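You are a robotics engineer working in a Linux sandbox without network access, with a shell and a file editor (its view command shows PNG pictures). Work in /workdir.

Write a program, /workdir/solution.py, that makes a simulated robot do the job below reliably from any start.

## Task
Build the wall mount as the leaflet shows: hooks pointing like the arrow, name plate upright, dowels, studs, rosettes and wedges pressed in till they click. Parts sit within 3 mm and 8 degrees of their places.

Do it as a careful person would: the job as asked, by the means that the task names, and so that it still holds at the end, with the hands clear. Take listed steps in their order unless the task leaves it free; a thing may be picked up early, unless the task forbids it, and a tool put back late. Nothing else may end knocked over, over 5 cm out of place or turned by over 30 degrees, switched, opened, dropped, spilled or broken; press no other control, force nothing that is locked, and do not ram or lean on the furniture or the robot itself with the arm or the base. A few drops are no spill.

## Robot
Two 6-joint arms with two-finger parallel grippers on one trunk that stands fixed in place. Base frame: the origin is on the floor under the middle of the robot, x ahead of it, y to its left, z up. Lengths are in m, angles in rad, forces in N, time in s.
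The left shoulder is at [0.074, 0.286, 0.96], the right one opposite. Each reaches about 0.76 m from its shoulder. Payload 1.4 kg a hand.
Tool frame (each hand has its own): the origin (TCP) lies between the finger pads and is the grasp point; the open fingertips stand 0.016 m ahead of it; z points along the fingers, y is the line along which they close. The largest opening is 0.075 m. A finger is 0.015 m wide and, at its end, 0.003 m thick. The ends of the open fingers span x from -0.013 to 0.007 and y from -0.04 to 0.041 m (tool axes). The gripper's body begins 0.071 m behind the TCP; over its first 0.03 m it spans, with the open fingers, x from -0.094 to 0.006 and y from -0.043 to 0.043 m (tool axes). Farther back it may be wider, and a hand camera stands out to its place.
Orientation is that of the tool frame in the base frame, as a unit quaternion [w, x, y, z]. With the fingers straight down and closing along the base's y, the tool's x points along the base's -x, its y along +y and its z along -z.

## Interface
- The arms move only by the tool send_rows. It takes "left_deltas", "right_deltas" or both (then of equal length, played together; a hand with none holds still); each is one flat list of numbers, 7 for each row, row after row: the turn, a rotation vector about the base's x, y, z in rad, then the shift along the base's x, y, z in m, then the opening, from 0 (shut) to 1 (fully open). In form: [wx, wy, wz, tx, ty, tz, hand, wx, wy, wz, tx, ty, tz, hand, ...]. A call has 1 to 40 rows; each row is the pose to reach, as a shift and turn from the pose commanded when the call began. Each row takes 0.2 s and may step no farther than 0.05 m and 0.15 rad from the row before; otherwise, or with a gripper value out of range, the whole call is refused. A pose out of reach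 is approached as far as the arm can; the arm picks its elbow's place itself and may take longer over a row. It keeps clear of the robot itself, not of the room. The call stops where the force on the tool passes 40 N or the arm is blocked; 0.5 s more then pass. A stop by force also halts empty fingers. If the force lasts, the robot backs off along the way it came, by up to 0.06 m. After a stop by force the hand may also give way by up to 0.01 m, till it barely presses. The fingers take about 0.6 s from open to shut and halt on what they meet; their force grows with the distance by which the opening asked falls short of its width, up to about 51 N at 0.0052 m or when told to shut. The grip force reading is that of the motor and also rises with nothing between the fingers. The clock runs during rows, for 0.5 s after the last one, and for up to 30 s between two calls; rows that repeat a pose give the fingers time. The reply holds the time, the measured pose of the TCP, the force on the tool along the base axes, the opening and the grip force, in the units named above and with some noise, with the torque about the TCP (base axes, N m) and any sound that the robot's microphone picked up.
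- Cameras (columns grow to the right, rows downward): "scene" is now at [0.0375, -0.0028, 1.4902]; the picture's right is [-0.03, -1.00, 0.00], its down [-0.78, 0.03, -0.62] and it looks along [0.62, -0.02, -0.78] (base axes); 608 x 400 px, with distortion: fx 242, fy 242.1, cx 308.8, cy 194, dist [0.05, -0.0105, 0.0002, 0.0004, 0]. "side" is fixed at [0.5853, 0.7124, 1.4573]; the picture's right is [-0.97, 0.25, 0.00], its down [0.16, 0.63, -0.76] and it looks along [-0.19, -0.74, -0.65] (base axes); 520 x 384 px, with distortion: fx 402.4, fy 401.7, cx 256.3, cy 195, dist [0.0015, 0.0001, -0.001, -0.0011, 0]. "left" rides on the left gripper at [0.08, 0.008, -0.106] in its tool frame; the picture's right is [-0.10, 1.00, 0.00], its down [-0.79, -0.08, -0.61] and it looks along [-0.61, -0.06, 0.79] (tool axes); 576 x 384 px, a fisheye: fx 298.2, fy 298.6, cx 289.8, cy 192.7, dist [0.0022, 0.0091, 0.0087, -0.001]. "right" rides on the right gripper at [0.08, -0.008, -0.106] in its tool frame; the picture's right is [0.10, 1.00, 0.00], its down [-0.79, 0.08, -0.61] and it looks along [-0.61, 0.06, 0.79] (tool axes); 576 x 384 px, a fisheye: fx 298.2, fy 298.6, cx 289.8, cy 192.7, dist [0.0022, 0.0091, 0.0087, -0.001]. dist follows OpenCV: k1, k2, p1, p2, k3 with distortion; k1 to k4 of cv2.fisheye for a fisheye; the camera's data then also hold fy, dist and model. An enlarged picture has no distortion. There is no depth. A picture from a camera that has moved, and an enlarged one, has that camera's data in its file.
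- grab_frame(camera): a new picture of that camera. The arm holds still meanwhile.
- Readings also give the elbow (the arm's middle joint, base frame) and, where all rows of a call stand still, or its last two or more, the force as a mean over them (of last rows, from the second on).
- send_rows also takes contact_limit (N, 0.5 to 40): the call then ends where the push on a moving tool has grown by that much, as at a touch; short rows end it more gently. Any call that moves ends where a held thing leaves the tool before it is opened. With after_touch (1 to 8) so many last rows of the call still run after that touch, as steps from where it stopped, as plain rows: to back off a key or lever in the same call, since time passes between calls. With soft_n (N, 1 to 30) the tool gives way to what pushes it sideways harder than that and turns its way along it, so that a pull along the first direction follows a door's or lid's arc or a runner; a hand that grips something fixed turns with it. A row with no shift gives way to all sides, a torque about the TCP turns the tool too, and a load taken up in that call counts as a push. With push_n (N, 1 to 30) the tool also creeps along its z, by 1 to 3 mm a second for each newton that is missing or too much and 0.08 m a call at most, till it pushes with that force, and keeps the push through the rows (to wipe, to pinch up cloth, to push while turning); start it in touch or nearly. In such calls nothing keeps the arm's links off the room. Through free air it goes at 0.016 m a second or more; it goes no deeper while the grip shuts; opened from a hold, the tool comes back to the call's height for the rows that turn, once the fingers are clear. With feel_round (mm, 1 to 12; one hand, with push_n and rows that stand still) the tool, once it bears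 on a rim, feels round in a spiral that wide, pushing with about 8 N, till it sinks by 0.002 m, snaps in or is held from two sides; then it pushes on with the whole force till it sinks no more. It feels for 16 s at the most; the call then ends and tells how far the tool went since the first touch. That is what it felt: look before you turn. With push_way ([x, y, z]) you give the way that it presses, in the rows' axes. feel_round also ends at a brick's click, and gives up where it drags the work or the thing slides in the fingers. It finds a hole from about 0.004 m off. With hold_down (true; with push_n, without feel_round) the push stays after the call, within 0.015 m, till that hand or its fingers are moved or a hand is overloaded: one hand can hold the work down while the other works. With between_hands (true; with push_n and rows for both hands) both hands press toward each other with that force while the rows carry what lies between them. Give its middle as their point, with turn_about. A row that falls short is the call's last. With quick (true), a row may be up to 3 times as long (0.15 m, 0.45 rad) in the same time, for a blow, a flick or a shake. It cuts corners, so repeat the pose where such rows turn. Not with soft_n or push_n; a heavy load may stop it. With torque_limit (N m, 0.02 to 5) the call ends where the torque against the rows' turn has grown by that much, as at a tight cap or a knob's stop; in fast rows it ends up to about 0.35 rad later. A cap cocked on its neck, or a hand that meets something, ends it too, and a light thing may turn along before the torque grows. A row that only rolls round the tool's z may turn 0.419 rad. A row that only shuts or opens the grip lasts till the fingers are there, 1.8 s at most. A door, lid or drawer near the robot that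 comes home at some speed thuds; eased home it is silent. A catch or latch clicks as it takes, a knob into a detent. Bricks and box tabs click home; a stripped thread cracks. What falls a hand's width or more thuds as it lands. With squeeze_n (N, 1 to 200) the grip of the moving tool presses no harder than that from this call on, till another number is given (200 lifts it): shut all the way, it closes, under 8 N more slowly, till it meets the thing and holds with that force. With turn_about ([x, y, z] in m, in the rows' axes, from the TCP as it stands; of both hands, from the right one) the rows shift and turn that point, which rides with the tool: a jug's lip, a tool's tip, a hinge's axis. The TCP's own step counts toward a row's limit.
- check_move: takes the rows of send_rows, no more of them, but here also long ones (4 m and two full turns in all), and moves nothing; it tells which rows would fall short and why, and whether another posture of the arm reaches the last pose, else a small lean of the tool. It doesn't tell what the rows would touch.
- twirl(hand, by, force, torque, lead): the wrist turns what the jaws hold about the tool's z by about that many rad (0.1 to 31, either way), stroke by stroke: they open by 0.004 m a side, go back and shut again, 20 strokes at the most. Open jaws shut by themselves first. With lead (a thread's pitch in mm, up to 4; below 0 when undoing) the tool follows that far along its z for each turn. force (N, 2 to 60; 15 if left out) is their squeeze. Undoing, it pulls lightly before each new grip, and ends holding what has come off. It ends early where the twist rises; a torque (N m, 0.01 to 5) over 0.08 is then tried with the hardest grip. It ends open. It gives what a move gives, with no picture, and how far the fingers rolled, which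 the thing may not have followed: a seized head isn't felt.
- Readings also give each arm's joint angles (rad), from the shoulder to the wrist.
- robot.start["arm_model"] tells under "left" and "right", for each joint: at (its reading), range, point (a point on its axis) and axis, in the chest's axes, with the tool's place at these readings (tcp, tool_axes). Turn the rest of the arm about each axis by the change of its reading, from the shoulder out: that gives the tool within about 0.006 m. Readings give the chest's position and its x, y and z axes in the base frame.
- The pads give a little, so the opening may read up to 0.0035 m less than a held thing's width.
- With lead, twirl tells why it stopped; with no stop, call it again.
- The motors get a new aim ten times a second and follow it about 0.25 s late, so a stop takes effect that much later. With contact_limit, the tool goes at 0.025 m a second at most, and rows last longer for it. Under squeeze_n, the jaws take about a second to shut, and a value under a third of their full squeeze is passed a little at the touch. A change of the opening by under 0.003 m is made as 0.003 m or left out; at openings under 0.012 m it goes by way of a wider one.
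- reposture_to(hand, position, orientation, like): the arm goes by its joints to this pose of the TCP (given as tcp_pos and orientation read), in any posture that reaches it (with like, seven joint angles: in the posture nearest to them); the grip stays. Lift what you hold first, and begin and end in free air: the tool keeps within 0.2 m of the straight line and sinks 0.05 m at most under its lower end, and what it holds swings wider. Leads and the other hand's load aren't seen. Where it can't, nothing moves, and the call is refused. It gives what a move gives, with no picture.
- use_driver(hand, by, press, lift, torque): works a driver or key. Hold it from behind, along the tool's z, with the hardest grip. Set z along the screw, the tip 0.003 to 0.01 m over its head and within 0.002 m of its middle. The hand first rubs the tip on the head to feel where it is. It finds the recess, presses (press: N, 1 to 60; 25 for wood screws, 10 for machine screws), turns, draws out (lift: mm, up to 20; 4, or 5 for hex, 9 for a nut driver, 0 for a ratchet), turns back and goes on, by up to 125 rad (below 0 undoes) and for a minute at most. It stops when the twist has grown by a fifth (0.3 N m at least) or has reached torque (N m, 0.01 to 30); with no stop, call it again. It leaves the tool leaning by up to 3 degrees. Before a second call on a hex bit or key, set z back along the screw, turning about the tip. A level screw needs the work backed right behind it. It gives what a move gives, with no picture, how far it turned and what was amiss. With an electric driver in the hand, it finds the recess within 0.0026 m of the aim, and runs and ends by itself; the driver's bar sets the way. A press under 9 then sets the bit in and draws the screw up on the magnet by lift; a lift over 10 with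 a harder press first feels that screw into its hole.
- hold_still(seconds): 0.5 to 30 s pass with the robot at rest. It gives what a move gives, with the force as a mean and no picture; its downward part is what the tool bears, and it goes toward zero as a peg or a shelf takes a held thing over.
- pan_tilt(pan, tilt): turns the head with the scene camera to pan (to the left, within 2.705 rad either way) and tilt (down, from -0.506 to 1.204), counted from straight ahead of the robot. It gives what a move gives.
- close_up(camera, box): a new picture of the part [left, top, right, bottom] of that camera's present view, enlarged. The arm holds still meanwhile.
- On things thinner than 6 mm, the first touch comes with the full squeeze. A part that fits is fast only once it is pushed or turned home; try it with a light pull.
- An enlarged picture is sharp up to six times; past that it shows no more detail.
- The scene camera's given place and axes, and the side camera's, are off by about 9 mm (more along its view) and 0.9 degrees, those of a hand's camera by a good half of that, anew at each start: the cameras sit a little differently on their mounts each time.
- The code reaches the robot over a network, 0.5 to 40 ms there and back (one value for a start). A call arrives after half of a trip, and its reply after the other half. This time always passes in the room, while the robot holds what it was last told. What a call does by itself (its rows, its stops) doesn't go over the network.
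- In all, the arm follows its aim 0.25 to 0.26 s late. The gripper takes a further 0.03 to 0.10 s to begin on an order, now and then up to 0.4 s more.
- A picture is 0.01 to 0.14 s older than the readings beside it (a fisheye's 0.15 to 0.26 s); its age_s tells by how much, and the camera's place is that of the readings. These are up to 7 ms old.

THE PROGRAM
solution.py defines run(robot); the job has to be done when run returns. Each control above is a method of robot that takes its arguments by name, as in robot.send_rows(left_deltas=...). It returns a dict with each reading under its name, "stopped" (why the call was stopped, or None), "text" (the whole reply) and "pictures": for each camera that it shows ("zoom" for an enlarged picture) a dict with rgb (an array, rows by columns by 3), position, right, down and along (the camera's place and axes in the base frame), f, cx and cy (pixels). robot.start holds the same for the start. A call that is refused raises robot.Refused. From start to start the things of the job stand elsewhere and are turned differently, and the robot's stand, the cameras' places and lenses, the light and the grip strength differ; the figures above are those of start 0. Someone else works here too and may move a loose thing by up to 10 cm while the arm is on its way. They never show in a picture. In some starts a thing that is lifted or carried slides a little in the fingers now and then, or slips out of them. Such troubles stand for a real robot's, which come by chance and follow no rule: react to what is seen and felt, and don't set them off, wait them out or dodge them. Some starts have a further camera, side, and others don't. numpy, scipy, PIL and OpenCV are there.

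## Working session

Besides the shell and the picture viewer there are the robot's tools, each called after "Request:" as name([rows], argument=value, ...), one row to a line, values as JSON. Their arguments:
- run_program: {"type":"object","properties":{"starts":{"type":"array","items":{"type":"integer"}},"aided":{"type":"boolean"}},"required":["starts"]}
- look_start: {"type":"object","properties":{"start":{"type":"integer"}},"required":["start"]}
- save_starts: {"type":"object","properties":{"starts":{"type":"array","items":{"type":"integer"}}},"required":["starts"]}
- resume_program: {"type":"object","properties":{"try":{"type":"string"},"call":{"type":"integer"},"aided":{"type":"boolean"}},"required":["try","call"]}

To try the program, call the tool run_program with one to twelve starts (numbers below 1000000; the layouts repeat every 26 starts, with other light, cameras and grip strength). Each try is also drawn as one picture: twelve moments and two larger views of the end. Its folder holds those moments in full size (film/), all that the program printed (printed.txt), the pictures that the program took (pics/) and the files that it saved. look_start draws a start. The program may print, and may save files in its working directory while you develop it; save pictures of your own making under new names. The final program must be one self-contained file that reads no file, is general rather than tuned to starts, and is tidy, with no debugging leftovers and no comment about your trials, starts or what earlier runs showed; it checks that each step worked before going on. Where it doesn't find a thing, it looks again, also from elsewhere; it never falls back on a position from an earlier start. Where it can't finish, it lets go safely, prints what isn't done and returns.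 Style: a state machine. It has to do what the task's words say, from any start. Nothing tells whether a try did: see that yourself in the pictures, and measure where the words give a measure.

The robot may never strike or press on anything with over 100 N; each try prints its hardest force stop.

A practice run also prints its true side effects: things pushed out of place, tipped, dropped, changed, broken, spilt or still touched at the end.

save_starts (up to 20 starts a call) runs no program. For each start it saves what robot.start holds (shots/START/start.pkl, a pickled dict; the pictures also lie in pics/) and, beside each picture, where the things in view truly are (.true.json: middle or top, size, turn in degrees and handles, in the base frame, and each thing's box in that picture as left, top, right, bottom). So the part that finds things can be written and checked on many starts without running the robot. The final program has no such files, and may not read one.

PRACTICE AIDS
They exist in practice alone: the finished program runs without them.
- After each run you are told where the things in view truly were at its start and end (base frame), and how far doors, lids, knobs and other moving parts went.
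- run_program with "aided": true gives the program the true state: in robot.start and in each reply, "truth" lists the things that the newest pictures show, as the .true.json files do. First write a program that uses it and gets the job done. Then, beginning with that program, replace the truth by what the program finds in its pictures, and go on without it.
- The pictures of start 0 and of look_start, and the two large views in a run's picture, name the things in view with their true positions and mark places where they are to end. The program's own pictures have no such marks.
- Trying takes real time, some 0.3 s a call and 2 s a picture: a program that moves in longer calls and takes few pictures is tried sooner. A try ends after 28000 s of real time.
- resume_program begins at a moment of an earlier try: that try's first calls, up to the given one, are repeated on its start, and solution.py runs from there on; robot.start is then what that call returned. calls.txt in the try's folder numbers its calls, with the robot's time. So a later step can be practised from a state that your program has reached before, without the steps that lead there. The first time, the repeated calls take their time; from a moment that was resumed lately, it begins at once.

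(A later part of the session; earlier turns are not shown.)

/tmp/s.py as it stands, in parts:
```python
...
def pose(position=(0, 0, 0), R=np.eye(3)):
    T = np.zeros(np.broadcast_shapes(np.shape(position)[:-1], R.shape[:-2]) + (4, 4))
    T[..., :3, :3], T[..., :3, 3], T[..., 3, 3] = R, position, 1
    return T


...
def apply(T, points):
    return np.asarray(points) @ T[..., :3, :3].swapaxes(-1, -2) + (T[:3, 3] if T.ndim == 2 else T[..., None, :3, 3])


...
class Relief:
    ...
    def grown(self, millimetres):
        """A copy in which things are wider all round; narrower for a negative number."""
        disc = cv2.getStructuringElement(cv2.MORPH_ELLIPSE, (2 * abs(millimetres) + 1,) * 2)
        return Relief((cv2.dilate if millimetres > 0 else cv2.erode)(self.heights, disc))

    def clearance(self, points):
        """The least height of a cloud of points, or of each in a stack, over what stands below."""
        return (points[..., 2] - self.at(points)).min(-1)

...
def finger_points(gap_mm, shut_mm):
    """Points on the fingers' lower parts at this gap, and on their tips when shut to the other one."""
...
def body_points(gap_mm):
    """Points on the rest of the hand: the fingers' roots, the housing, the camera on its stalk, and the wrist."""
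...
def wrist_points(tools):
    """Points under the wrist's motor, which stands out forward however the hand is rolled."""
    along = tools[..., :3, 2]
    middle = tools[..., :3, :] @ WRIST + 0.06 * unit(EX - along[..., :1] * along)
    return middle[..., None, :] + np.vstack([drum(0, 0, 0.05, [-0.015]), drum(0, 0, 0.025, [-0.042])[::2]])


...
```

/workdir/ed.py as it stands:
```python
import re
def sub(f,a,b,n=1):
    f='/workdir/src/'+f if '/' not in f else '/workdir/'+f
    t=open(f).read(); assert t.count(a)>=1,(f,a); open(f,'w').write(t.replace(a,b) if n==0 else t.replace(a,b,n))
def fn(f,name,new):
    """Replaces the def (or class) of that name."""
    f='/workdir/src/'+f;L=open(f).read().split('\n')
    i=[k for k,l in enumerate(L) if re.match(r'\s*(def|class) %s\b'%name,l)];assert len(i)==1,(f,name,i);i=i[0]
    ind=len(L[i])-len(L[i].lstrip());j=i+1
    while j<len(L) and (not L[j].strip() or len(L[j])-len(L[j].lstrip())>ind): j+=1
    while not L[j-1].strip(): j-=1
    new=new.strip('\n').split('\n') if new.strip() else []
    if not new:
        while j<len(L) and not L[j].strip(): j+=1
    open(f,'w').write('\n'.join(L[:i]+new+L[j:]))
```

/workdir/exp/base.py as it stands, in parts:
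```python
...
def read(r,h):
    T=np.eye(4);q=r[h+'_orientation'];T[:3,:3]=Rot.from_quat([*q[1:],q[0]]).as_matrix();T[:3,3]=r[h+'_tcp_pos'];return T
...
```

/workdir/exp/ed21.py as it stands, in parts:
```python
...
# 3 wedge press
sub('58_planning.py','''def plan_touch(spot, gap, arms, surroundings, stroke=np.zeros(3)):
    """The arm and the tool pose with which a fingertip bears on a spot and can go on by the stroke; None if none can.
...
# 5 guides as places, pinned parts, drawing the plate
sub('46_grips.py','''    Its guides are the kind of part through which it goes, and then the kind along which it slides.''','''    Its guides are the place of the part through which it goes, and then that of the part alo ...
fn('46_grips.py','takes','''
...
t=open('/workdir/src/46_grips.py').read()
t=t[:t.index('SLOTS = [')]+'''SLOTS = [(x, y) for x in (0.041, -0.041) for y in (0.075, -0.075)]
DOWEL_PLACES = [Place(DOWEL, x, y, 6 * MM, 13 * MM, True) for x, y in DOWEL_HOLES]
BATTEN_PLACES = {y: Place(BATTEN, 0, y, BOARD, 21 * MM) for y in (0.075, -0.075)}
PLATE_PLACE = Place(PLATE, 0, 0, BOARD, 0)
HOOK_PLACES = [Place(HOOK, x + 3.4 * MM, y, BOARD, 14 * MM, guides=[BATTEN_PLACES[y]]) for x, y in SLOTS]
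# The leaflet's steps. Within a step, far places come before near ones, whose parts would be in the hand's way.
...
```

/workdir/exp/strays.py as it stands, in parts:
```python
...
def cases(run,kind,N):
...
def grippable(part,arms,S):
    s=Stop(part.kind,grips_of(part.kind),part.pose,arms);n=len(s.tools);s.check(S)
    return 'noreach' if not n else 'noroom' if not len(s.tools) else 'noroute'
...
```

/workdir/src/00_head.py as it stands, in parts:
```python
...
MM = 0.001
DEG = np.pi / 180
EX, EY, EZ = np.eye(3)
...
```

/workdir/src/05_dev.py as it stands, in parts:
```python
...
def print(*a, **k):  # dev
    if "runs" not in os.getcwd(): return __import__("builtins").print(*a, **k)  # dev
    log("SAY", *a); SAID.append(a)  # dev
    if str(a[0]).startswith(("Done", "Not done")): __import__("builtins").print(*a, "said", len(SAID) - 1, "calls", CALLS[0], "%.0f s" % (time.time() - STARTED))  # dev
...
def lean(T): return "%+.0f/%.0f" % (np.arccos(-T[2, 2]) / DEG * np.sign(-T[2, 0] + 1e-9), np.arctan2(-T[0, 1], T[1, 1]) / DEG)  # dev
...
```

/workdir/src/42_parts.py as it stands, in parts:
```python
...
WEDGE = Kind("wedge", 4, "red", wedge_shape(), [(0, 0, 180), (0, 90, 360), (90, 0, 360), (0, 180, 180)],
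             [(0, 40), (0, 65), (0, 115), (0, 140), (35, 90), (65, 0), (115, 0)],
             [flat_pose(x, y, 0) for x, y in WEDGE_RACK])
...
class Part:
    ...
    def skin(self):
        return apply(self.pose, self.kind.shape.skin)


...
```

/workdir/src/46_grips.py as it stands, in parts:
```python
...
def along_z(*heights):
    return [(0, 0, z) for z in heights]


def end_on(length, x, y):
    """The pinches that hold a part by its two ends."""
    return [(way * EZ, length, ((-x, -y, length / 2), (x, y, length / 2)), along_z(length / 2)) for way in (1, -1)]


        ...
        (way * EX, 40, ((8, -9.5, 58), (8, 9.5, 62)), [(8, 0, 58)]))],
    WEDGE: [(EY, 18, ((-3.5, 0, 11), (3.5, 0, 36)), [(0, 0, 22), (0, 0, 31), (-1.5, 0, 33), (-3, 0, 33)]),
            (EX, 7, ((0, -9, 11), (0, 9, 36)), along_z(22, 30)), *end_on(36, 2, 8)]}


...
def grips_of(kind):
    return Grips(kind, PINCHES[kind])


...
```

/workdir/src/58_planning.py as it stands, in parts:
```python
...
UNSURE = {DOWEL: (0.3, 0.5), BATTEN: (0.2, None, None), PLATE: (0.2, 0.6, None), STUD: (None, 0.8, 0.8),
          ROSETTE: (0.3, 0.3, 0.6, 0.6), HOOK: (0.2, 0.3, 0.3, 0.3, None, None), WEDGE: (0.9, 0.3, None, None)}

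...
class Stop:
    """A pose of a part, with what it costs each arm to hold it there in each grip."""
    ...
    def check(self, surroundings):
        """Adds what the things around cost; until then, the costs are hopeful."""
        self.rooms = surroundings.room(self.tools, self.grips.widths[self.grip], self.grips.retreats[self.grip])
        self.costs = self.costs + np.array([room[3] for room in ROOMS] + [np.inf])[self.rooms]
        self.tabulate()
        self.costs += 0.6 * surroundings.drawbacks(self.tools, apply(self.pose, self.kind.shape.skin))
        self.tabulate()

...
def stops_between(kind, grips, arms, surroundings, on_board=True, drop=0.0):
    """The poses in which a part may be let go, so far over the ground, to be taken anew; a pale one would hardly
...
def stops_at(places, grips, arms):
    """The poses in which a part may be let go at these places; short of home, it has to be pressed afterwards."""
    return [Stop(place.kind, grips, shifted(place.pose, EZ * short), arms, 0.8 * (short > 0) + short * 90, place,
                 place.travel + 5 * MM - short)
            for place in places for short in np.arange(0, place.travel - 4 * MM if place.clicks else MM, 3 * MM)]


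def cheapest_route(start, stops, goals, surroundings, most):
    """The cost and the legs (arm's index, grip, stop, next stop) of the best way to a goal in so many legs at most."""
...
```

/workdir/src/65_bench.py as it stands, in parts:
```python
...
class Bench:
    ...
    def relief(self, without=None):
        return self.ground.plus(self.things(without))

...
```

```bash
cd /workdir && cat src/50_arms.py src/60_rig.py
```

```text
# ---------------------------------------------------------------- arms

LOWEST = np.array([-2.583, -1.536, 0.035, -1.536, 0.035, -2.059])
HIGHEST = np.array([3.019, 2.059, 3.054, 1.536, 3.107, 2.059])
SQUARE = np.array([0, 0, np.pi / 2, np.pi / 2, np.pi / 2, 0])
FULL_GAP = 0.075
# How far each joint gives, motor and gears together, for each newton metre.
GIVE = np.array([0.136, 0.176, 0.26, 0.45, 0.9, 0.136]) * DEG
MOST_LAG = np.repeat([6 * MM, 1.5 * DEG], 3)


def turns_about(axis, angles):
    cross = np.cross(np.eye(3), axis)
    angles = np.asarray(angles)[..., None, None]
    return np.eye(3) + np.sin(angles) * cross + (1 - np.cos(angles)) * (cross @ cross)


class Linkage:
    """The drawn geometry of one arm, in the base frame. Poses and joint angles may come in stacks."""

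    def __init__(self, side):
        self.side = side
        self.axes = np.array([-EZ * side, EY, EY, EY, EX * side, EZ * side])
        self.points = np.array([(x, 0.3 * side, z) for x, z in (
            (0.06, 0.96), (0.08, 0.96), (0.08, 1.224), (0.325, 1.284), (0.325, 1.21), (0.325, 1.21))])
        self.tool = tool_pose((0.281, 0.3 * side, 1.0437))

    def chain(self, q):
        """The joints' axes and places, and the tool's pose."""
        T = np.broadcast_to(np.eye(4), q.shape[:-1] + (4, 4))
        axes, points = [], []
        for k, (axis, point) in enumerate(zip(self.axes, self.points)):
            axes.append(T[..., :3, :3] @ axis)
            points.append(T[..., :3, :3] @ point + T[..., :3, 3])
            R = turns_about(axis, q[..., k] - SQUARE[k])
            T = T @ pose(point - R @ point, R)
        return np.stack(axes, -2), np.stack(points, -2), T @ self.tool

    def joints(self, T):
        """The joint angles for a tool pose; the elbow comes out straight where the pose is too far."""
        x, z = T[..., :3, 0], T[..., :3, 2]
        wrist = T[..., :3, :] @ WRIST - self.points[0]
        outward = unit(wrist * (1, 1, 0))
        pitch = np.arctan2((z * outward).sum(-1), -z[..., 2])
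        far = (wrist * outward).sum(-1) - 0.02 - 0.074 * np.sin(pitch)
        high = wrist[..., 2] + 0.074 * np.cos(pitch)
        upper, lower = 0.264, np.hypot(0.245, 0.06)
        bend = np.arccos(np.clip((far ** 2 + high ** 2 - upper ** 2 - lower ** 2) / (2 * upper * lower), -1, 1))
        shoulder = np.pi / 2 - np.arctan2(high, far) - np.arctan2(lower * np.sin(bend), upper + lower * np.cos(bend))
        elbow = bend + np.arctan2(0.06, 0.245)
        back = -np.cos(pitch)[..., None] * outward - np.sin(pitch)[..., None] * EZ
        swing = np.arcsin(np.clip((z * np.cross(EZ, outward)).sum(-1), -1, 1))
        roll = np.arctan2((x * np.cross(z, back)).sum(-1), (x * back).sum(-1))
        return np.stack([-self.side * np.arctan2(outward[..., 1], outward[..., 0]), shoulder, elbow,
                         np.pi - pitch - shoulder - elbow, np.pi / 2 + self.side * swing, -self.side * roll], -1)

    def loads(self, q):
        """The torques with which the arm's weight bears on its joints."""
        axes, points, tool = self.chain(q)
        weights = [(1, 1.3, points[..., 1:3, :].mean(-2)), (2, 1.0, points[..., 2:4, :].mean(-2)),
                   (3, 0.5, points[..., 3, :]), (4, 0.4, points[..., 4, :]),
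                   (5, 0.7, tool[..., :3, :] @ np.array([-0.044, 0, -0.1, 1]))]
        return sum((np.cross(centre[..., None, :] - points, -9.8 * mass * EZ) * axes).sum(-1) * (np.arange(6) <= link)
                   for link, mass, centre in weights)


class Arm:
    """One arm, with what its camera has shown about the errors of its readings.

    The errors are the joints' zeros, the joints' give under load, and a shift and turn of the arm's foot.
    """
    USUAL = np.r_[np.zeros(6), (0, 0.04, 0.05, 0.25, 0.8, 0), np.zeros(3), (0, -1, 0)] * DEG
    SPREAD = np.r_[np.array([1, 1, 1, 2.5, 2, 2.5, 0.001, 0.02, 0.04, 0.12, 0.25, 0.001]) * DEG, np.full(3, 0.012),
                   np.array([0.2, 0.4, 0.3]) * DEG]

    def __init__(self, hand):
        self.hand = hand
        self.side = 1 if hand == "left" else -1
        self.linkage = Linkage(self.side)
        self.errors = self.USUAL.copy()
        self.base = np.eye(4)
        self.mount, self.mount_known = np.eye(4), False
        self.sightings = []
        self.offset = self.lag = np.zeros(6)
        self.opening = 1.0
        self.commanded = self.read = self.q = self.gap = None

    def take_readings(self, reply):
        w, *vector = reply[self.hand + "_orientation"]
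        self.read = pose(reply[self.hand + "_tcp_pos"], Rotation.from_quat([*vector, w]).as_matrix())
        self.q = self.linkage.joints(self.read)
        self.gap = reply[self.hand + "_finger_gap"]

    def pose_at(self, q, errors=None):
        """Where the tool is in the work frame when the joints read q."""
        errors = self.errors if errors is None else errors
        true = q + errors[:6] + errors[6:12] * self.linkage.loads(q)
        return nudged(self.base, errors[12:], self.shoulder) @ self.linkage.chain(true)[2]

    @property
    def tool(self):
        """Where the tool is now, with the offset that the last look has shown."""
        return nudged(self.pose_at(self.q), self.offset)

    @property
    def aim(self):
        """Where the tool would be if the joints had reached their command."""
        return nudged(self.pose_at(self.linkage.joints(self.commanded)), self.offset)

    @property
    def calibrated(self):
        return len(self.sightings) >= 5

    @property
    def shoulder(self):
        return apply(self.base, self.linkage.points[0])

    @property
    def parked(self):
        """The readings at which the arm leaves the table to the other arm and to the head camera."""
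        return self.linkage.joints(tool_pose((0.2, 0.43 * self.side, 1.04), 0.5 * self.side, 0.25))

    @property
    def platform(self):
        """The top corners of this arm's side of the robot's platform, shifted by the error of the readings there,
        for it is by its readings that the robot keeps the hand away from it."""
        q = self.linkage.joints(tool_pose((0.33, 0.25 * self.side, 0.8), 0, 0.6))
        error = (self.pose_at(q) - self.base @ self.linkage.chain(q)[2])[:3] @ CAMERA
        return apply(self.base, box_corners((-0.2, 0.169), (-0.08 * self.side, 0.44 * self.side), [0.865])) + error

    def straight(self, A, B, stride):
        """The readings along a straight line of the tool."""
        far, turn = apart(A, B)
        shares = np.linspace(0, 1, int(max(far / stride, turn / 0.1)) + 2)[1:]
        return list(self.joints_for(np.array([nudged(between(A, B, share), -self.offset) for share in shares])))

    def raised(self, T, height):
        """T raised to a height, and moved to or from the shoulder as far as it takes to stay in reach."""
        return T if T[2, 3] >= height else self.within_reach(shifted(T, EZ * (height - T[2, 3])))

    def within_reach(self, T):
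        inward = unit((self.shoulder - T[:3, 3]) * (1, 1, 0))
        poses = shifted(T, np.outer(np.outer(np.arange(60) * 5 * MM, (1, -1)), inward))
        return poses[(self.margin(poses) > 0.05).argmax()]

    def unloaded(self, T):
        """The readings at which the tool would be at T if the joints didn't give."""
        return self.linkage.joints(inverse(nudged(self.base, self.errors[12:], self.shoulder)) @ T) - self.errors[:6]

    def joints_for(self, T):
        """The readings at which the tool is at T."""
        q = self.unloaded(T)
        return q - self.errors[6:12] * self.linkage.loads(q)

    def bearing(self, q, force):
        """The command with which the tool stays where the readings q put it, while it presses down with that force."""
        axes, points, tool = self.linkage.chain(q)
        torques = -force * np.cross(axes, apply(tool, EZ * TIP) - points)[:, 2]
        return q + torques * GIVE

    def margin(self, T):
        """The angle that is left to the nearest joint limit or to the wall with the tool at T; below zero out of reach."""
        q = self.unloaded(T)
        # The elbow is straight at 0.24 and has to keep some bend; more so where the wrist's error shortens the reach.
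        q[..., 2] = LOWEST[2] - 0.21 + np.sqrt(np.maximum((q[..., 2] - 0.24) ** 2 - 3 * max(self.errors[3], 0), 0))
        return np.minimum(np.minimum(q - LOWEST, HIGHEST - q).min(-1), (T[..., 1, :] @ WRIST - WALL - 0.09) * 4)

    def make_up(self, goal, share):
        """Lets the next moves make up for that share of how far the tool has missed this goal."""
        self.lag = np.clip(difference(self.aim, between(goal, self.tool, share)), -MOST_LAG, MOST_LAG)

    def run_up(self, goal, relief, cloud):
        """A shift up and aside from a goal that keeps a cloud of the tool's points clear of the relief and the tool in
        reach, and from which each of the big joints has some way to go, so that none of them sticks."""
        shifts = np.vstack([drum(0, 0, 5 * MM, [8 * MM]), EZ * 8 * MM])
        starts = shifted(goal, shifts)
        turns = np.abs(self.joints_for(starts) - self.joints_for(goal))[:, :3].min(1)
        room, margin = relief.clearance(apply(starts, cloud)), self.margin(starts)
        return shifts[(turns + 10 * np.minimum(room - 3 * MM, 0) + 0.2 * np.minimum(margin - 0.12, 0)).argmax()]

    def learn(self, tool):
        """Takes in that the tool has just been seen at this pose."""
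        self.sightings.append((self.q, inverse(self.base) @ tool))
        q, seen = map(np.array, zip(*self.sightings[:10], *self.sightings[10:][-70:]))
        noise = np.repeat([0.7 * MM, 0.15 * DEG], 3)

        def misfit(x):
            off = difference(self.base @ seen, self.pose_at(q, self.USUAL + x * self.SPREAD)) / noise
            return np.r_[(off / (1 + (off / 3) ** 2) ** 0.25).ravel(), x]

        start = (self.errors - self.USUAL) / self.SPREAD
        self.errors = self.USUAL + least_squares(misfit, start, max_nfev=8).x * self.SPREAD
# ---------------------------------------------------------------- the robot's controls

class Trouble(Exception):
    """A step did not go as planned; the message tells what was seen or felt."""


class Rig:
    """Moves the arms and takes pictures, in the work frame."""

    def __init__(self, robot):
        self.robot = robot
        self.arms = [Arm(hand) for hand in HANDS]
        self.reply = robot.start
        self.head = None
        self.clicked, self.pops = False, []
        for arm in self.arms:
            if "left_tcp_pos" not in robot.start: continue  # dev
            arm.take_readings(robot.start)
            arm.commanded = arm.read

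    def call(self, control, **arguments):
        self.reply = getattr(self.robot, control)(**arguments)
        for arm in self.arms:
            if arm.hand + "_tcp_pos" in self.reply:
                arm.take_readings(self.reply)
        sounds = " ".join(line for line in self.reply["text"].splitlines() if line.startswith("heard"))
        for sound in re.findall("snap|click|pop", sounds):
            self.clicked = sound != "pop"
            if not self.clicked:
                self.pops.append(min((arm.tool[:3, 3] for arm in self.arms), key=lambda spot: spot[2]))
        trace(control, arguments, self)  # dev
        return self.reply

    def send(self, arm, poses, opening=None, **options):
        """Runs through commanded poses of the base frame, one a row. Returns why it stopped, or None."""
        arm.opening = arm.opening if opening is None else opening
        if inject(self, arm, poses): return "the held thing left the tool"  # dev
        for first in range(0, len(poses), 40):
            batch = np.array(poses[first:first + 40])
            steps = difference(batch, arm.commanded)
            rows = np.c_[steps[:, 3:], steps[:, :3], np.full(len(steps), arm.opening)]
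            stopped = self.call("send_rows", **{arm.hand + "_deltas": rows.ravel().tolist()}, **options)["stopped"]
            if not stopped and apart(batch[-1], arm.read)[0] > 0.012:
                stopped = "it fell short"
            arm.commanded = arm.read if stopped else batch[-1]
            log("     lag", short(difference(batch[-1], arm.read)))  # dev
            if stopped:
                return stopped
        return None

    def follow(self, arm, path, stride=0.04, rest=0, wait=0, **options):
        """Runs through a list of joint readings, in rows of about that length, with still rows before and after."""
        poses, last = [arm.commanded] * wait, arm.linkage.joints(arm.commanded)
        for q in np.clip(path, LOWEST + 0.005, HIGHEST - 0.005):
            fine = arm.linkage.chain(np.linspace(last, q, 9))[2]
            far, turn = apart(fine[1:], fine[:-1])
            count = int(np.ceil(8 * max(far.max() / stride, turn.max() / min(stride * 5, 0.14), 1e-3)))
            poses += list(arm.linkage.chain(np.linspace(last, q, count + 1)[1:])[2])
            last = q
        return self.send(arm, poses + poses[-1:] * rest, **options)

    def glide(self, arm, *poses, stride=0.01, rest=2, **options):
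        """Moves the tool through these poses in straight lines. Returns why it stopped, or None."""
        path = [q for A, B in zip((arm.aim, *poses), poses) for q in arm.straight(A, B, stride)]
        return self.follow(arm, path, rest=rest, **options)

    def creep(self, arm, goal, back=None, **options):
        """Eases the tool in to a goal, after backing off from it by that shift. The joints then lag much alike each time.

        Their friction may be taken for a touch, so a stop counts only if it comes again.
        """
        goal = nudged(goal, arm.lag)
        starts = [arm.aim] if back is None else [shifted(goal, back)] * 2
        far = apart(starts[0], goal)[0]
        steps = [between(goal, starts[0], left / far) for left in np.array([8, 5.5, 3.5, 2, 1, 0.4]) * MM if left < far]
        return (self.glide(arm, *starts[1:], *starts[1:], *steps, goal, **options)
                and self.glide(arm, goal, stride=2 * MM, **options))

    def bear(self, arm, goal, force, stroke=np.zeros(3)):
        """Takes the tool to a goal, presses straight down there with that force through a stroke, and eases off again."""
        goal = nudged(goal, arm.lag)
        path, along = arm.straight(arm.aim, goal, 2 * MM), arm.straight(goal, shifted(goal, stroke), 3 * MM)
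        rising, falling = ((0.2, 0.4, 0.6, 0.75, 0.9, 1), (1, 0.6, 0.2, 0)) if force > 8 else ((0.5, 1), (0,))
        path += [arm.bearing(path[-1], force * share) for share in rising] + [arm.bearing(q, force) for q in along]
        path += [arm.bearing(along[-1], force * share) for share in falling]
        self.follow(arm, path, rest=2, contact_limit=min(force + 14, 36))

    def travel(self, arm, goal, relief, gap=None, load=None, room=0.015, leaving=()):
        """Moves the tool through the leaving poses, then over the relief to the goal; load lists what it holds.

        The fingers go to the gap once they are above everything.
        """
        cloud = np.vstack([hand_points(arm.gap), *([] if gap is None else [hand_points(gap)]), *([] if load is None else [load])])
        arm.commanded = between(arm.commanded, arm.read, 0.3 if apart(arm.commanded, arm.read)[0] < 4 * MM else 1)
        relief = relief.grown(8)
        poses = [arm.aim, *leaving]
        for height in np.arange(0.03, 0.32, 0.01):
            ends = arm.raised(poses[-1], height), arm.raised(goal, height)
            tools = arm.pose_at(np.linspace(*arm.joints_for(np.array(ends)), 50))
            if min(relief.clearance(points).min() for points in (apply(tools, cloud), wrist_points(tools))) > room:
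                break
        up = [q for A, B in zip(poses, poses[1:]) for q in arm.straight(A, B, 0.01)]
        up += arm.straight(poses[-1], ends[0], 0.02) + [arm.joints_for(ends[0])]
        arm.offset = arm.lag = np.zeros(6)
        onward = [arm.joints_for(ends[1])] * 2 + arm.straight(ends[1], goal, 0.02)
        if gap is None:
            stopped = self.follow(arm, up + onward, rest=2)
        else:
            stopped = self.follow(arm, up) if ends[0][2, 3] > poses[0][2, 3] else None
            stopped = stopped or self.follow(arm, onward, rest=2, wait=3, opening=min(gap / FULL_GAP, 1.0))
        if stopped or apart(arm.tool, goal)[0] > 0.015:
            raise Trouble(f"the {arm.hand} hand did not get through: {stopped or 'the goal is out of its reach'}")
        if gap is not None and arm.gap > gap + 4 * MM:
            raise Trouble(f"the {arm.hand} hand's fingers do not shut")

    def park(self, arm, relief_of):
        if np.abs(arm.q - arm.parked).max() > 0.05:
            self.travel(arm, arm.pose_at(arm.parked), relief_of(), room=0.03)

    def set_gap(self, arm, gap, **options):
        self.send(arm, [arm.commanded] * 2, opening=min(gap / FULL_GAP, 1.0), **options)

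    def picture(self, camera, box=None):
        if box is None:
            return View(self.call("grab_frame", camera=camera)["pictures"][camera])
        return View(self.call("close_up", camera=camera, box=[int(v) for v in box])["pictures"]["zoom"])

    def close_up(self, camera, wide, points, least):
        """An enlarged picture of these points of a wide one, no smaller than so many of its pixels."""
        pixels = wide.project(points)
        low, high = pixels.min(0), pixels.max(0)
        half = np.minimum(np.maximum((high - low) / 2, least / 2), wide.size / 2)
        middle = np.clip((low + high) / 2, half, wide.size - half)
        view = self.picture(camera, np.r_[middle - half, middle + half])
        view.pose = wide.pose
        return view

    def look_closely(self, arm, wide, part):
        """A close-up of a part from where the hand's camera took this wide picture; that one itself for a long part."""
        shape = part.kind.shape
        if shape.size > 0.1:
            return wide
        view = self.close_up(arm.hand, wide, apply(part.pose, shape.middle + (shape.corners - shape.middle) * 1.5), 64)
        view.faint = 0.07
        return view

    def find_tray(self):
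        """Sets the work frame by the head camera. Returns whether the tray was found."""
        wide = self.picture("scene")
        wide.pose = inverse(flat_pose(0.52, 0, 0.751)) @ wide.told
        likeness, seen = tray_likeness(wide), wide.pose
        tries = [flat_pose(x, y, 0, yaw) @ seen for x in np.arange(-0.2, 0.2, 0.02)
                 for y in np.arange(-0.24, 0.25, 0.02) for yaw in np.arange(-3, 4) * 5 * DEG]
        wide.pose = max(tries, key=likeness)
        likeness, seen = tray_likeness(wide), wide.pose
        step, _ = search(lambda x: likeness(nudged(seen, x, np.zeros(3))), np.repeat([0.012, 0.02], 3))
        wide.pose = nudged(seen, step, np.zeros(3))
        locate_camera([wide], TRAY, reaches=(4, 2))
        views = [self.close_up("scene", wide, box_corners(MAT[:2], y, [0]), 60) for y in ((-0.42, 0), (0, 0.42))]
        _, weights = locate_camera(views, TRAY, reaches=(8, 4, 2))
        base = views[0].pose @ inverse(views[0].told)
        wide.pose = base @ wide.told
        self.head = wide
        origin = inverse(base)[:3, 3]
        for arm in self.arms:
            arm.base = inverse(flat_pose(*origin, -yaw_of(base)))
        log("tray", origin, yaw_of(base) / DEG, weights.mean())  # dev
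        return weights.mean() > 0.4

    def find_fingers(self, arm):
        """Measures how the hand's camera sits, if the fingers show well enough."""
        views, gaps = [self.picture(arm.hand)], [arm.gap]
        for gap in (0.055, 0.03):
            self.set_gap(arm, gap)
            views.append(self.picture(arm.hand, (190, 125, 390, 258)))
            gaps.append(arm.gap)
        self.set_gap(arm, FULL_GAP)
        for view in views:
            view.pose = inverse(arm.read) @ view.told
        arm.mount, support = find_mount(views, gaps)
        log("mount", arm.hand, difference(arm.mount, inverse(arm.read) @ views[0].told) * 1000, support)  # dev
        arm.mount_known = support > 0.45

    def overview(self):
        """A view straight down on the table, joined from enlarged pictures of the head camera; None without the tray."""
        boxes = [box_corners((-0.24, 0.2), (y - 0.165, y + 0.165), [0]) for y in (-0.39, -0.13, 0.13, 0.39)]
        views = [self.close_up("scene", self.head, box, 60) for box in boxes]
        wide = self.picture("scene")
        if not self.follow_tray(views):
            return None
        for view in [wide] + views:
            view.pose = self.head.pose
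        return mosaic([wide] + views, (-0.26, 0.3), (-0.62, 0.62))

    def follow_tray(self, views):
        """Lets the work frame go along with the tray if it has slid. Returns whether these views show the tray."""
        T, weights = fit_pose(views, TRAY, np.eye(4), likely_moves(5 * MM, 1e-6, 1e-6, 1 * DEG), (), (8 * MM, 4 * MM, 2 * MM))
        far, turn = apart(T, np.eye(4))
        log("tray at", short(difference(T, np.eye(4))), weights.mean())  # dev
        if far + 0.3 * turn > 1.5 * MM and weights.mean() > 0.4:
            self.head.pose = inverse(T) @ self.head.pose
            for arm in self.arms:
                arm.base = inverse(T) @ arm.base
        return weights.mean() > 0.3

    def look(self, arm, things=(), held=(), pressing=False):
        """A picture of the hand's camera, placed by the tray in it, or by the readings where the tray doesn't show.

        Things and held list (shape, pose) pairs that may hide the tray, the latter in the tool frame.
        """
        view = self.picture(arm.hand)
        expected = arm.tool @ arm.mount
        carried = [(gripper_shape(round(arm.gap / MM)), np.eye(4)), *held]
        known, tray = arm.calibrated, TRAY if expected[2, 3] > 0.045 else TRAY_FROM_THE_SIDE
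        for rough in (False, True) if known else (True,):
            view.pose = expected
            if rough:
                likeness = tray_likeness(view, [(s, arm.tool @ T) for s, T in carried])
                spread = np.repeat([0.004, 0.015] if known else [0.012, 0.05], 3)
                view.pose = nudged(expected, search(lambda x: likeness(nudged(expected, x)), spread)[0])
            others = [*things, *((s, view.pose @ inverse(arm.mount) @ T) for s, T in carried)]
            information, weights = locate_camera([view], tray, others, (8, 4, 2.5), *((0.0014, 0.006) if known else ()))
            seen = view.pose @ inverse(arm.mount)
            log("look", arm.hand, rough, len(weights), weights.mean(), short(difference(seen, arm.tool)))  # dev
            if len(weights) > 80 and weights.mean() > 0.45 and (not known or apart(seen, arm.tool)[0] < 0.012):
                if not pressing:
                    if np.trace(np.linalg.inv(information + np.eye(6))[:3, :3]) < (0.7 * MM) ** 2:
                        arm.learn(seen)
                    arm.offset = difference(seen, arm.pose_at(arm.q))
                return view
            if len(weights) <= 80:
                break
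        view.pose = expected
        return view
```

```bash
cd /workdir && cat > exp/w1.py <<'E'
from lib import *
sys.argv=['x','022_start78','30']
exec(open('exp/strays.py').read().split("if __name__")[0])
g=grips_of(WEDGE);print(len(g.poses),Counter((g.widths*1000).round()))
for job,part,places,S,r,yaw in cases('022_start78',WEDGE,30):
    arms=job.rig.arms
    if r!=1 or grippable(part,arms,S)!='noroom': continue
    s=Stop(part.kind,g,part.pose,arms)
    print((part.pose[:3,3]/MM).round(),round(yaw/DEG),'n',len(s.tools),Counter((g.widths[s.grip]*1000).round()))
    fl=part.skin[:,2].min()
    cl=[]
    for T,w in zip(s.tools,g.widths[s.grip]):
        gap=round(w/MM+4)
        P=apply(T,finger_points(gap,round(w/MM)));B=apply(T,body_points(gap))
        cl.append((P[:,2].min()-fl,S.relief.clearance(P),S.relief.clearance(B),S.grown[0].clearance(wrist_points(T)),w,np.arccos(-T[2,2])/DEG/1000,np.arcsin(abs(T[2,1]))/DEG/1000))
    cl=np.array(cl)*1000;o=np.argsort(-cl[:,0])[:3];print(cl[o].round(1))
E
./py exp/w1.py
```

```text
2880 Counter({np.float64(18.0): 1440, np.float64(7.0): 720, np.float64(36.0): 720})
[33. 17. 22.] -68 n 165 Counter({np.float64(18.0): 85, np.float64(36.0): 80})
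[[  1.7   1.7 -28.8  62.1  18.   60.    0. ]
 [  1.6   1.6 -19.6  46.9  18.   55.    0. ]
 [  1.6   1.6 -13.4  57.2  18.   50.    0. ]]
[  64. -110.   22.] -170 n 205 Counter({np.float64(18.0): 205})
[[ -0.8 -16.4 -12.2 118.5  18.   15.    0. ]
 [ -0.8 -14.4  -9.3 118.5  18.   15.    0. ]
 [ -1.   -9.2  -7.8 122.7  18.   20.    0. ]]
[  6. -10.  32.] 122 n 275 Counter({np.float64(18.0): 167, np.float64(36.0): 108})
[[ -0.8  -3.3  41.8 168.9  36.   15.    0. ]
 [ -0.8  -3.3  41.8 168.9  36.   15.    0. ]
 [ -1.   -1.5  40.5 162.9  36.   20.    0. ]]
[-5. 25. 32.] -111 n 334 Counter({np.float64(18.0): 226, np.float64(36.0): 108})
[[ -0.8 -10.7  45.4 170.4  36.   15.    0. ]
 [ -0.8  -0.7  16.9 161.4  18.   15.    0. ]
 [ -0.8  -0.6  22.2 152.1  18.   15.    0. ]]
[  29. -287.    3.] 167 n 437 Counter({np.float64(36.0): 258, np.float64(18.0): 179})
[[ -0.   -1.5  40.  126.3  18.    0.    0. ]
 [ -0.   -6.5  40.  140.3  18.    0.    0. ]
 [ -0.   -9.   40.  140.3  18.    0.    0. ]]
[  17. -245.    3.] 139 n 299 Counter({np.float64(18.0): 197, np.float64(36.0): 102})
[[ -0.   -0.   35.  140.3  36.    0.    0. ]
 [ -0.   -0.   35.  140.3  36.    0.    0. ]
 [ -0.   -0.   45.5 140.3  18.    0.    0. ]]
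[-10.  12.  32.] -66 n 292 Counter({np.float64(36.0): 152, np.float64(18.0): 140})
[[  1.8  -0.4 -30.2  58.6  18.   65.    0. ]
 [  1.7  -0.8 -20.9  71.8  18.   60.    0. ]
 [  1.6  -1.2 -22.7  83.6  18.   55.    0. ]]
[  54. -233.    3.] 176 n 384 Counter({np.float64(36.0): 222, np.float64(18.0): 162})
[[ -0.   -0.   45.3 140.3  36.    0.    0. ]
 [ -0.   -0.   44.3 126.3  36.    0.    0. ]
 [ -0.   -0.   44.3 126.3  36.    0.    0. ]]
[  80. -222.    3.] -174 n 142 Counter({np.float64(18.0): 142})
[[ -0.8  -0.8  51.4 161.9  18.   15.    0. ]
 [ -0.8  -0.8  51.4 161.9  18.   15.    0. ]
 [ -1.   -1.   49.8 166.2  18.   20.    0. ]]
[  42. -259.    3.] 130 n 263 Counter({np.float64(18.0): 175, np.float64(36.0): 88})
[[ -0.   -0.   42.  140.3  18.    0.    0. ]
 [ -0.3  -0.3  52.9 147.8  36.    5.    0. ]
 [ -0.3  -0.3  47.4 147.1  18.    5.    0. ]]
[ 25. -73.  37.] -128 n 471 Counter({np.float64(18.0): 249, np.float64(36.0): 222})
[[ -0.4 -53.2  -9.8 109.8  36.   10.    0. ]
 [ -0.4 -53.2  -9.8 109.8  36.   10.    0. ]
 [ -0.5 -52.3 -14.2 106.8  36.   15.    0. ]]
```

```bash
cd /workdir && cat > /tmp/e1.py <<'E'
import sys; sys.path.insert(0,'/workdir')
from ed import *
sub('46_grips.py','''def end_on(length, x, y):
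    """The pinches that hold a part by its two ends."""
    return [(way * EZ, length, ((-x, -y, length / 2), (x, y, length / 2)), along_z(length / 2)) for way in (1, -1)]
''','''def end_on(length, x, y, aside=0):
    """The pinches that hold a part by its two ends, with the pads that far beside its axis."""
    return [(way * EZ, length, ((-x, -y, length / 2), (x, y, length / 2)), [(aside, 0, length / 2)]) for way in (1, -1)]
''')
sub('46_grips.py','''    WEDGE: [(EY, 18, ((-3.5, 0, 11), (3.5, 0, 36)), [(0, 0, 22), (0, 0, 31), (-1.5, 0, 33), (-3, 0, 33)]),
            (EX, 7, ((0, -9, 11), (0, 9, 36)), along_z(22, 30)), *end_on(36, 2, 8)]}''','''    WEDGE: [(EY, 18, ((-3.5, 0, 11), (3.5, 0, 36)),
             [(0, 0, 22), (0, 0, 31), (-1.5, 0, 33), (-3, 0, 33), (2.5, 0, 31), (-2.5, 0, 20), (2.5, 0, 20)]),
            (EX, 7, ((0, -9, 11), (0, 9, 36)), along_z(22, 30)), *end_on(36, 2, 8, -1.8)]}''')
E
python3 /tmp/e1.py; (./py exp/strays.py 022_start83 30 wedge > v/s1.txt &  ./py exp/strays.py 022_start78 30 wedge > v/s2.txt; wait); cat v/s1.txt v/s2.txt
```

```text
    022_start83 wedge dragno rest 1 [33. 17. 22.] yaw -68 noroute noroom noroute
    022_start83 wedge dragok rest 1 [  64. -110.   22.] yaw -170 noroom
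    022_start83 wedge dragno rest 2 [  52. -228.    9.] yaw 166 noroute noroute noroute
    022_start83 wedge dragok rest 1 [  21. -260.    3.] yaw 115 noroute
    022_start83 wedge dragok rest 1 [-5. 25. 32.] yaw -111 noroom
    022_start83 wedge dragok rest 1 [  51. -269.    3.] yaw 112 noroute noroute
    022_start83 wedge dragok rest 1 [  40. -237.    3.] yaw 105 noroute
    022_start83 wedge dragok rest 2 [   2. -217.    9.] yaw 0 noroute
    022_start83 wedge dragok rest 1 [  42. -259.    3.] yaw 130 noroute
    022_start83 wedge dragok rest 1 [  30. -114.   22.] yaw -90 noroute noroute
022_start83 wedge {'dragno': 2, 'dragok': 8, 'ok': 20} 142s
[(('wedge', 'dragno'), 2), (('wedge', 'dragok'), 8), (('wedge', 'ok'), 20)]
    022_start78 wedge dragno rest 1 [33. 17. 22.] yaw -68 noroute noroom noroute
    022_start78 wedge dragok rest 1 [  64. -110.   22.] yaw -170 noroom
    022_start78 wedge dragno rest 2 [  52. -228.    9.] yaw 166 noroute noroute noroute
022_start78 wedge {'dragno': 2, 'dragok': 1, 'ok': 27} 177s
[(('wedge', 'dragno'), 2), (('wedge', 'dragok'), 1), (('wedge', 'ok'), 27)]
```

```bash
cd /workdir && cat > exp/w2.py <<'E'
from lib import *
sys.argv=['x','022_start83','30']
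exec(open('exp/strays.py').read().split("if __name__")[0])
g=grips_of(WEDGE)
for job,part,places,S,r,yaw in cases('022_start83',WEDGE,30):
    arms=job.rig.arms
    if tuple((part.pose[:2,3]/MM).round()) not in ((21,-260),(40,-237),(30,-114),(33,17),(52,-228)): continue
    s=Stop(part.kind,g,part.pose,arms);s.check(S)
    print((part.pose[:3,3]/MM).round(),round(yaw/DEG),'n',len(s.tools),Counter((g.widths[s.grip]*1000).round().tolist()),Counter(s.rooms.tolist()),[lean(T) for T in s.tools[:8]],s.costs.min(1) if len(s.tools) else 0)
    stops=stops_between(WEDGE,g,arms,S);print('  stops',len(stops),[p.pose[:3,3].round(3) for p in places])
    goals=stops_at(places,g,arms)
    for most in (4,6):
        c,legs=cheapest_route(s,stops,goals,S,most);print('  ',most,c,[(int(a), (t.pose[:3, 3] / MM).round().tolist(), round(float(t.pose[2, 2]), 1)) for a, _, _, t in legs])
    sh=[st for st in stops if np.isfinite(st.table[:,np.isfinite(s.table).any(0)]).any()]
    print('   share',len(sh),sum(st.rooms is not None for st in sh))
E
./py exp/w2.py
```

```text
[33. 17. 22.] -68 n 2 Counter({36.0: 2}) Counter({3: 2}) ['+45/22', '+40/22'] [4.1528    inf]
  stops 219 [array([0.028, 0.075, 0.019]), array([ 0.028, -0.075,  0.019])]
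   4 inf []
   6 inf []
   share 0 0
[  52. -228.    9.] 166 n 10 Counter({36.0: 10}) Counter({2: 4, 0: 2, 3: 2, 1: 2}) ['+45/-14', '+45/-14', '+40/-14', '+40/-14', '+40/-14', '+45/-14', '+45/-14', '+40/-14'] [   inf 0.3255]
  stops 219 [array([0.028, 0.075, 0.019]), array([ 0.028, -0.075,  0.019])]
   4 inf []
   6 inf []
   share 0 0
[  21. -260.    3.] 115 n 5 Counter({36.0: 5}) Counter({3: 5}) ['+45/25', '+40/25', '+35/25', '+30/25', '+25/25'] [   inf 4.0627]
  stops 219 [array([0.028, 0.075, 0.019]), array([ 0.028, -0.075,  0.019])]
   4 inf []
   6 inf []
   share 0 0
[  40. -237.    3.] 105 n 5 Counter({36.0: 5}) Counter({3: 5}) ['+50/15', '+45/15', '+40/15', '+35/15', '+30/15'] [   inf 4.1213]
  stops 219 [array([0.028, 0.075, 0.019]), array([ 0.028, -0.075,  0.019])]
   4 inf []
   6 inf []
   share 0 0
[  30. -114.   22.] -90 n 5 Counter({36.0: 5}) Counter({3: 5}) ['+60/0', '+55/0', '+50/0', '+45/0', '+40/0'] [4.962  4.3517]
  stops 219 [array([0.028, 0.075, 0.019]), array([ 0.028, -0.075,  0.019])]
   4 inf []
   6 inf []
   share 0 0
```

```bash
cd /workdir && cat > /tmp/e1.py <<'E'
import sys; sys.path.insert(0,'/workdir')
from ed import *
sub('46_grips.py','''def end_on(length, x, y, aside=0):
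    """The pinches that hold a part by its two ends, with the pads that far beside its axis."""
    return [(way * EZ, length, ((-x, -y, length / 2), (x, y, length / 2)), [(aside, 0, length / 2)]) for way in (1, -1)]
''','''def end_on(length, x, y, asides=(0,)):
    """The pinches that hold a part by its two ends, with the pads that far beside its axis."""
    anchors = [(aside, 0, length / 2) for aside in asides]
    return [(way * EZ, length, ((-x, -y, length / 2), (x, y, length / 2)), anchors) for way in (1, -1)]
''')
sub('46_grips.py','*end_on(36, 2, 8, -1.8)]}','*end_on(36, 2, 8, (-1.5, -3))]}')
sub('58_planning.py','WEDGE: (0.9, 0.3, None, None)}','WEDGE: (0.9, 0.3, 1.5, None)}')
E
python3 /tmp/e1.py; (./py exp/strays.py 022_start83 30 > v/s1.txt 2>&1 &  ./py exp/strays.py 022_start78 30  > v/s2.txt 2>&1 & ) ; sleep 570; cat v/s1.txt v/s2.txt
```

```text
022_start83 dowel {'ok': 29, 'tight': 1} 72s
    022_start83 batten dragno rest 1 [-35. 203.  20.] yaw 18 noroom noroom noroom
    022_start83 batten dragno rest 1 [-30. 138.  39.] yaw -111 noreach noreach noreach
    022_start83 batten dragno rest 1 [-60. 275.  20.] yaw -10 noroom noroom noroom
    022_start83 batten dragno rest 1 [-16.  98.  39.] yaw -126 noreach noreach noreach
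    022_start83 batten dragno rest 1 [ 1. 39. 39.] yaw -170 noroom noroom noroom
    022_start83 batten dragno rest 1 [32. 56. 39.] yaw -134 noreach noreach noreach
    022_start83 batten dragno rest 1 [-19. 151.  39.] yaw -147 noreach noreach noreach
    022_start83 batten dragno rest 1 [42. 83. 39.] yaw -156 noreach noreach noreach
    022_start83 batten dragno rest 1 [ 12. 209.  20.] yaw -2 noreach noreach noroom
    022_start83 batten dragno rest 1 [-14. 166.  39.] yaw -34 noroom noroom noroom
    022_start83 batten dragno rest 1 [-15. 130.  39.] yaw -80 noreach noreach noreach
022_start83 batten {'dragno': 11, 'ok': 19} 89s
    022_start83 plate dragno rest 1 [-19. 128.  35.] yaw -68 noreach noreach noreach
    022_start83 plate dragno rest 1 [-98. 238.  16.] yaw 104 noreach noreach noreach
    022_start83 plate dragno rest 1 [-142.  246.   16.] yaw -10 noreach noreach noreach
    022_start83 plate dragno rest 1 [-82. 140.  35.] yaw 95 noreach noreach noreach
    022_start83 plate dragno rest 1 [-37. 249.  16.] yaw -140 noreach noreach noreach
    022_start83 plate dragno rest 1 [ -4. 167.  35.] yaw -97 noreach noreach noreach
    022_start83 plate dragno rest 1 [-28.  -2.  35.] yaw 14 noreach noreach noreach
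    022_start83 plate dragno rest 1 [-124.  197.   16.] yaw 174 noreach noreach noreach
    022_start83 plate dragno rest 1 [-24. 149.  35.] yaw -2 noreach noreach noreach
    022_start83 plate dragno rest 1 [-45. 194.  16.] yaw -82 noreach noreach noreach
    022_start83 plate dragno rest 1 [  5. 163.  35.] yaw 167 noreach noreach noreach
    022_start83 plate dragok rest 0 [61.  2. 19.] yaw -62 noroute
022_start83 plate {'dragno': 11, 'ok': 18, 'dragok': 1} 104s
    022_start83 stud dragok rest 1 [-24. -87.  63.] yaw -68 noroute
    022_start83 stud dragno rest 1 [-113. -146.   30.] yaw 104 noroute noroute noroute
    022_start83 stud dragok rest 2 [-125. -113.    4.] yaw 15 noroom noroom
    022_start83 stud dragno rest 1 [-58. -32.  49.] yaw -111 noroute noroute noroute
    022_start83 stud dragno rest 1 [-150. -124.   30.] yaw -10 noroute noroute noroute
    022_start83 stud dragno rest 1 [ -83. -122.   49.] yaw 79 noroute noroute noroute
    022_start83 stud dragno rest 1 [ -93. -165.   30.] yaw 95 noroute noroute noroute
    022_start83 stud dragno rest 1 [-50. -19.  49.] yaw -140 noroute noroute noroute
    022_start83 stud dragok rest 2 [ -16. -106.   23.] yaw 2 noroom
    022_start83 stud dragno rest 1 [ -19. -121.   49.] yaw -170 noroute noroute noroute
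    022_start83 stud dragno rest 1 [ -26. -217.   30.] yaw -134 noroute noroute noroute
    022_start83 stud dragno rest 1 [ 65. -93.  63.] yaw -76 noroute noroute noroute
    022_start83 stud dragno rest 1 [ -26. -112.   49.] yaw 14 noroute noroute noroute
022_start83 stud {'dragok': 3, 'tight': 3, 'dragno': 10, 'ok': 14} 138s
    022_start83 rosette dragok rest 3 [-114.   77.    4.] yaw 79 noroom
    022_start83 rosette dragok rest 3 [  57. -128.   23.] yaw -76 noreach noroom
022_start83 rosette {'ok': 28, 'dragok': 2} 67s
022_start83 hook {'ok': 30} 48s
    022_start83 wedge dragok rest 1 [  64. -110.   22.] yaw -170 noroom
    022_start83 wedge dragok rest 1 [-5. 25. 32.] yaw -111 noroom
022_start78 dowel {'ok': 29, 'tight': 1} 91s
    022_start78 batten dragno rest 1 [  30. -142.   39.] yaw -68 noreach noreach noreach
    022_start78 batten dragok rest 1 [ -35. -143.   39.] yaw 18 noroom
    022_start78 batten dragno rest 1 [-30. -84.  39.] yaw -111 noreach noreach noreach
    022_start78 batten dragno rest 1 [ 16. -86.  39.] yaw -140 noroom noroom noroom
    022_start78 batten dragok rest 1 [ -16. -125.   39.] yaw -126 noroom
    022_start78 batten dragok rest 1 [  -7. -156.   39.] yaw 14 noroom
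    022_start78 batten dragok rest 1 [  17. -146.   39.] yaw -168 noreach
    022_start78 batten dragno rest 1 [ -52. -256.   20.] yaw 174 noroom noroom noroom
    022_start78 batten dragno rest 1 [ -60. -134.   39.] yaw 100 noreach noreach noreach
    022_start78 batten dragno rest 1 [ -14. -162.   39.] yaw -34 noreach noreach noreach
022_start78 batten {'dragno': 6, 'dragok': 4, 'ok': 20} 63s
    022_start78 plate dragno rest 1 [-49.  24.  35.] yaw -68 noreach noreach noreach
    022_start78 plate dragno rest 1 [-157.   30.   16.] yaw 104 noreach noreach noreach
    022_start78 plate dragno rest 1 [-66.  36.  35.] yaw -111 noreach noreach noreach
    022_start78 plate dragno rest 1 [-198.   49.   16.] yaw -10 noreach noreach noreach
    022_start78 plate dragno rest 1 [-58. -20.  35.] yaw -97 noreach noreach noreach
    022_start78 plate dragno rest 1 [35.  8. 35.] yaw -156 noreach noreach noreach
    022_start78 plate dragok rest 0 [-126.  -21.    0.] yaw 0 noroom
    022_start78 plate dragno rest 1 [-181.   -3.   16.] yaw 174 noreach noreach noreach
    022_start78 plate dragno rest 1 [-153.   18.   16.] yaw 5 noreach noreach noreach
    022_start78 plate dragno rest 1 [-139.   47.   16.] yaw -45 noreach noreach noreach
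    022_start78 plate dragno rest 1 [-73.  21.  35.] yaw 59 noreach noreach noreach
022_start78 plate {'dragno': 10, 'ok': 19, 'dragok': 1} 91s
    022_start78 stud dragno rest 1 [ 40. 215.  30.] yaw -68 noroute noroute noroute
    022_start78 stud dragno rest 1 [-13. 256.  30.] yaw 18 noroute noroute noroute
    022_start78 stud dragno rest 1 [ 15. 393.  42.] yaw 104 noroute noroute noroute
    022_start78 stud dragno rest 1 [-30. 135.  49.] yaw -111 noroute noroute noroute
    022_start78 stud dragno rest 1 [  6. 268.  30.] yaw 95 noroute noroute noroute
    022_start78 stud dragno rest 1 [ 98. 302.  30.] yaw -97 noroute noroute noroute
    022_start78 stud dragno rest 1 [ 6. 37. 59.] yaw -170 noroute noroute noroute
    022_start78 stud dragno rest 1 [ 46. 116.  49.] yaw -134 noroute noroute noroute
    022_start78 stud dragno rest 1 [83. 37. 49.] yaw -76 noroute noroute noroute
    022_start78 stud dragno rest 1 [23. 84. 63.] yaw -168 noroute noroute noroute
022_start78 stud {'dragno': 10, 'ok': 19, 'tight': 1} 125s
    022_start78 rosette dragok rest 3 [-102.  -42.   23.] yaw 3 noroom
022_start78 rosette {'ok': 29, 'dragok': 1} 69s
    022_start78 hook dragno rest 2 [ 94. 372.  10.] yaw 166 noreach noreach noreach
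    022_start78 hook dragno rest 2 [ 55. 265.  10.] yaw 176 noroom noreach noreach
    022_start78 hook dragok rest 2 [ -6. 256.  10.] yaw -117 noroom
    022_start78 hook dragok rest 2 [ 95. 199.  10.] yaw 8 noreach
    022_start78 hook dragok rest 3 [ 81. 277.  12.] yaw -131 noroom
    022_start78 hook dragok rest 2 [113. 166.  29.] yaw 134 noroom noroom
    022_start78 hook dragno rest 2 [111. 320.  10.] yaw 168 noreach noreach noreach
    022_start78 hook dragno rest 2 [103. 271.  10.] yaw 149 noroom noreach noreach
022_start78 hook {'dragno': 4, 'ok': 19, 'tight': 3, 'dragok': 4} 79s
    022_start78 wedge dragok rest 1 [  64. -110.   22.] yaw -170 noroom
```

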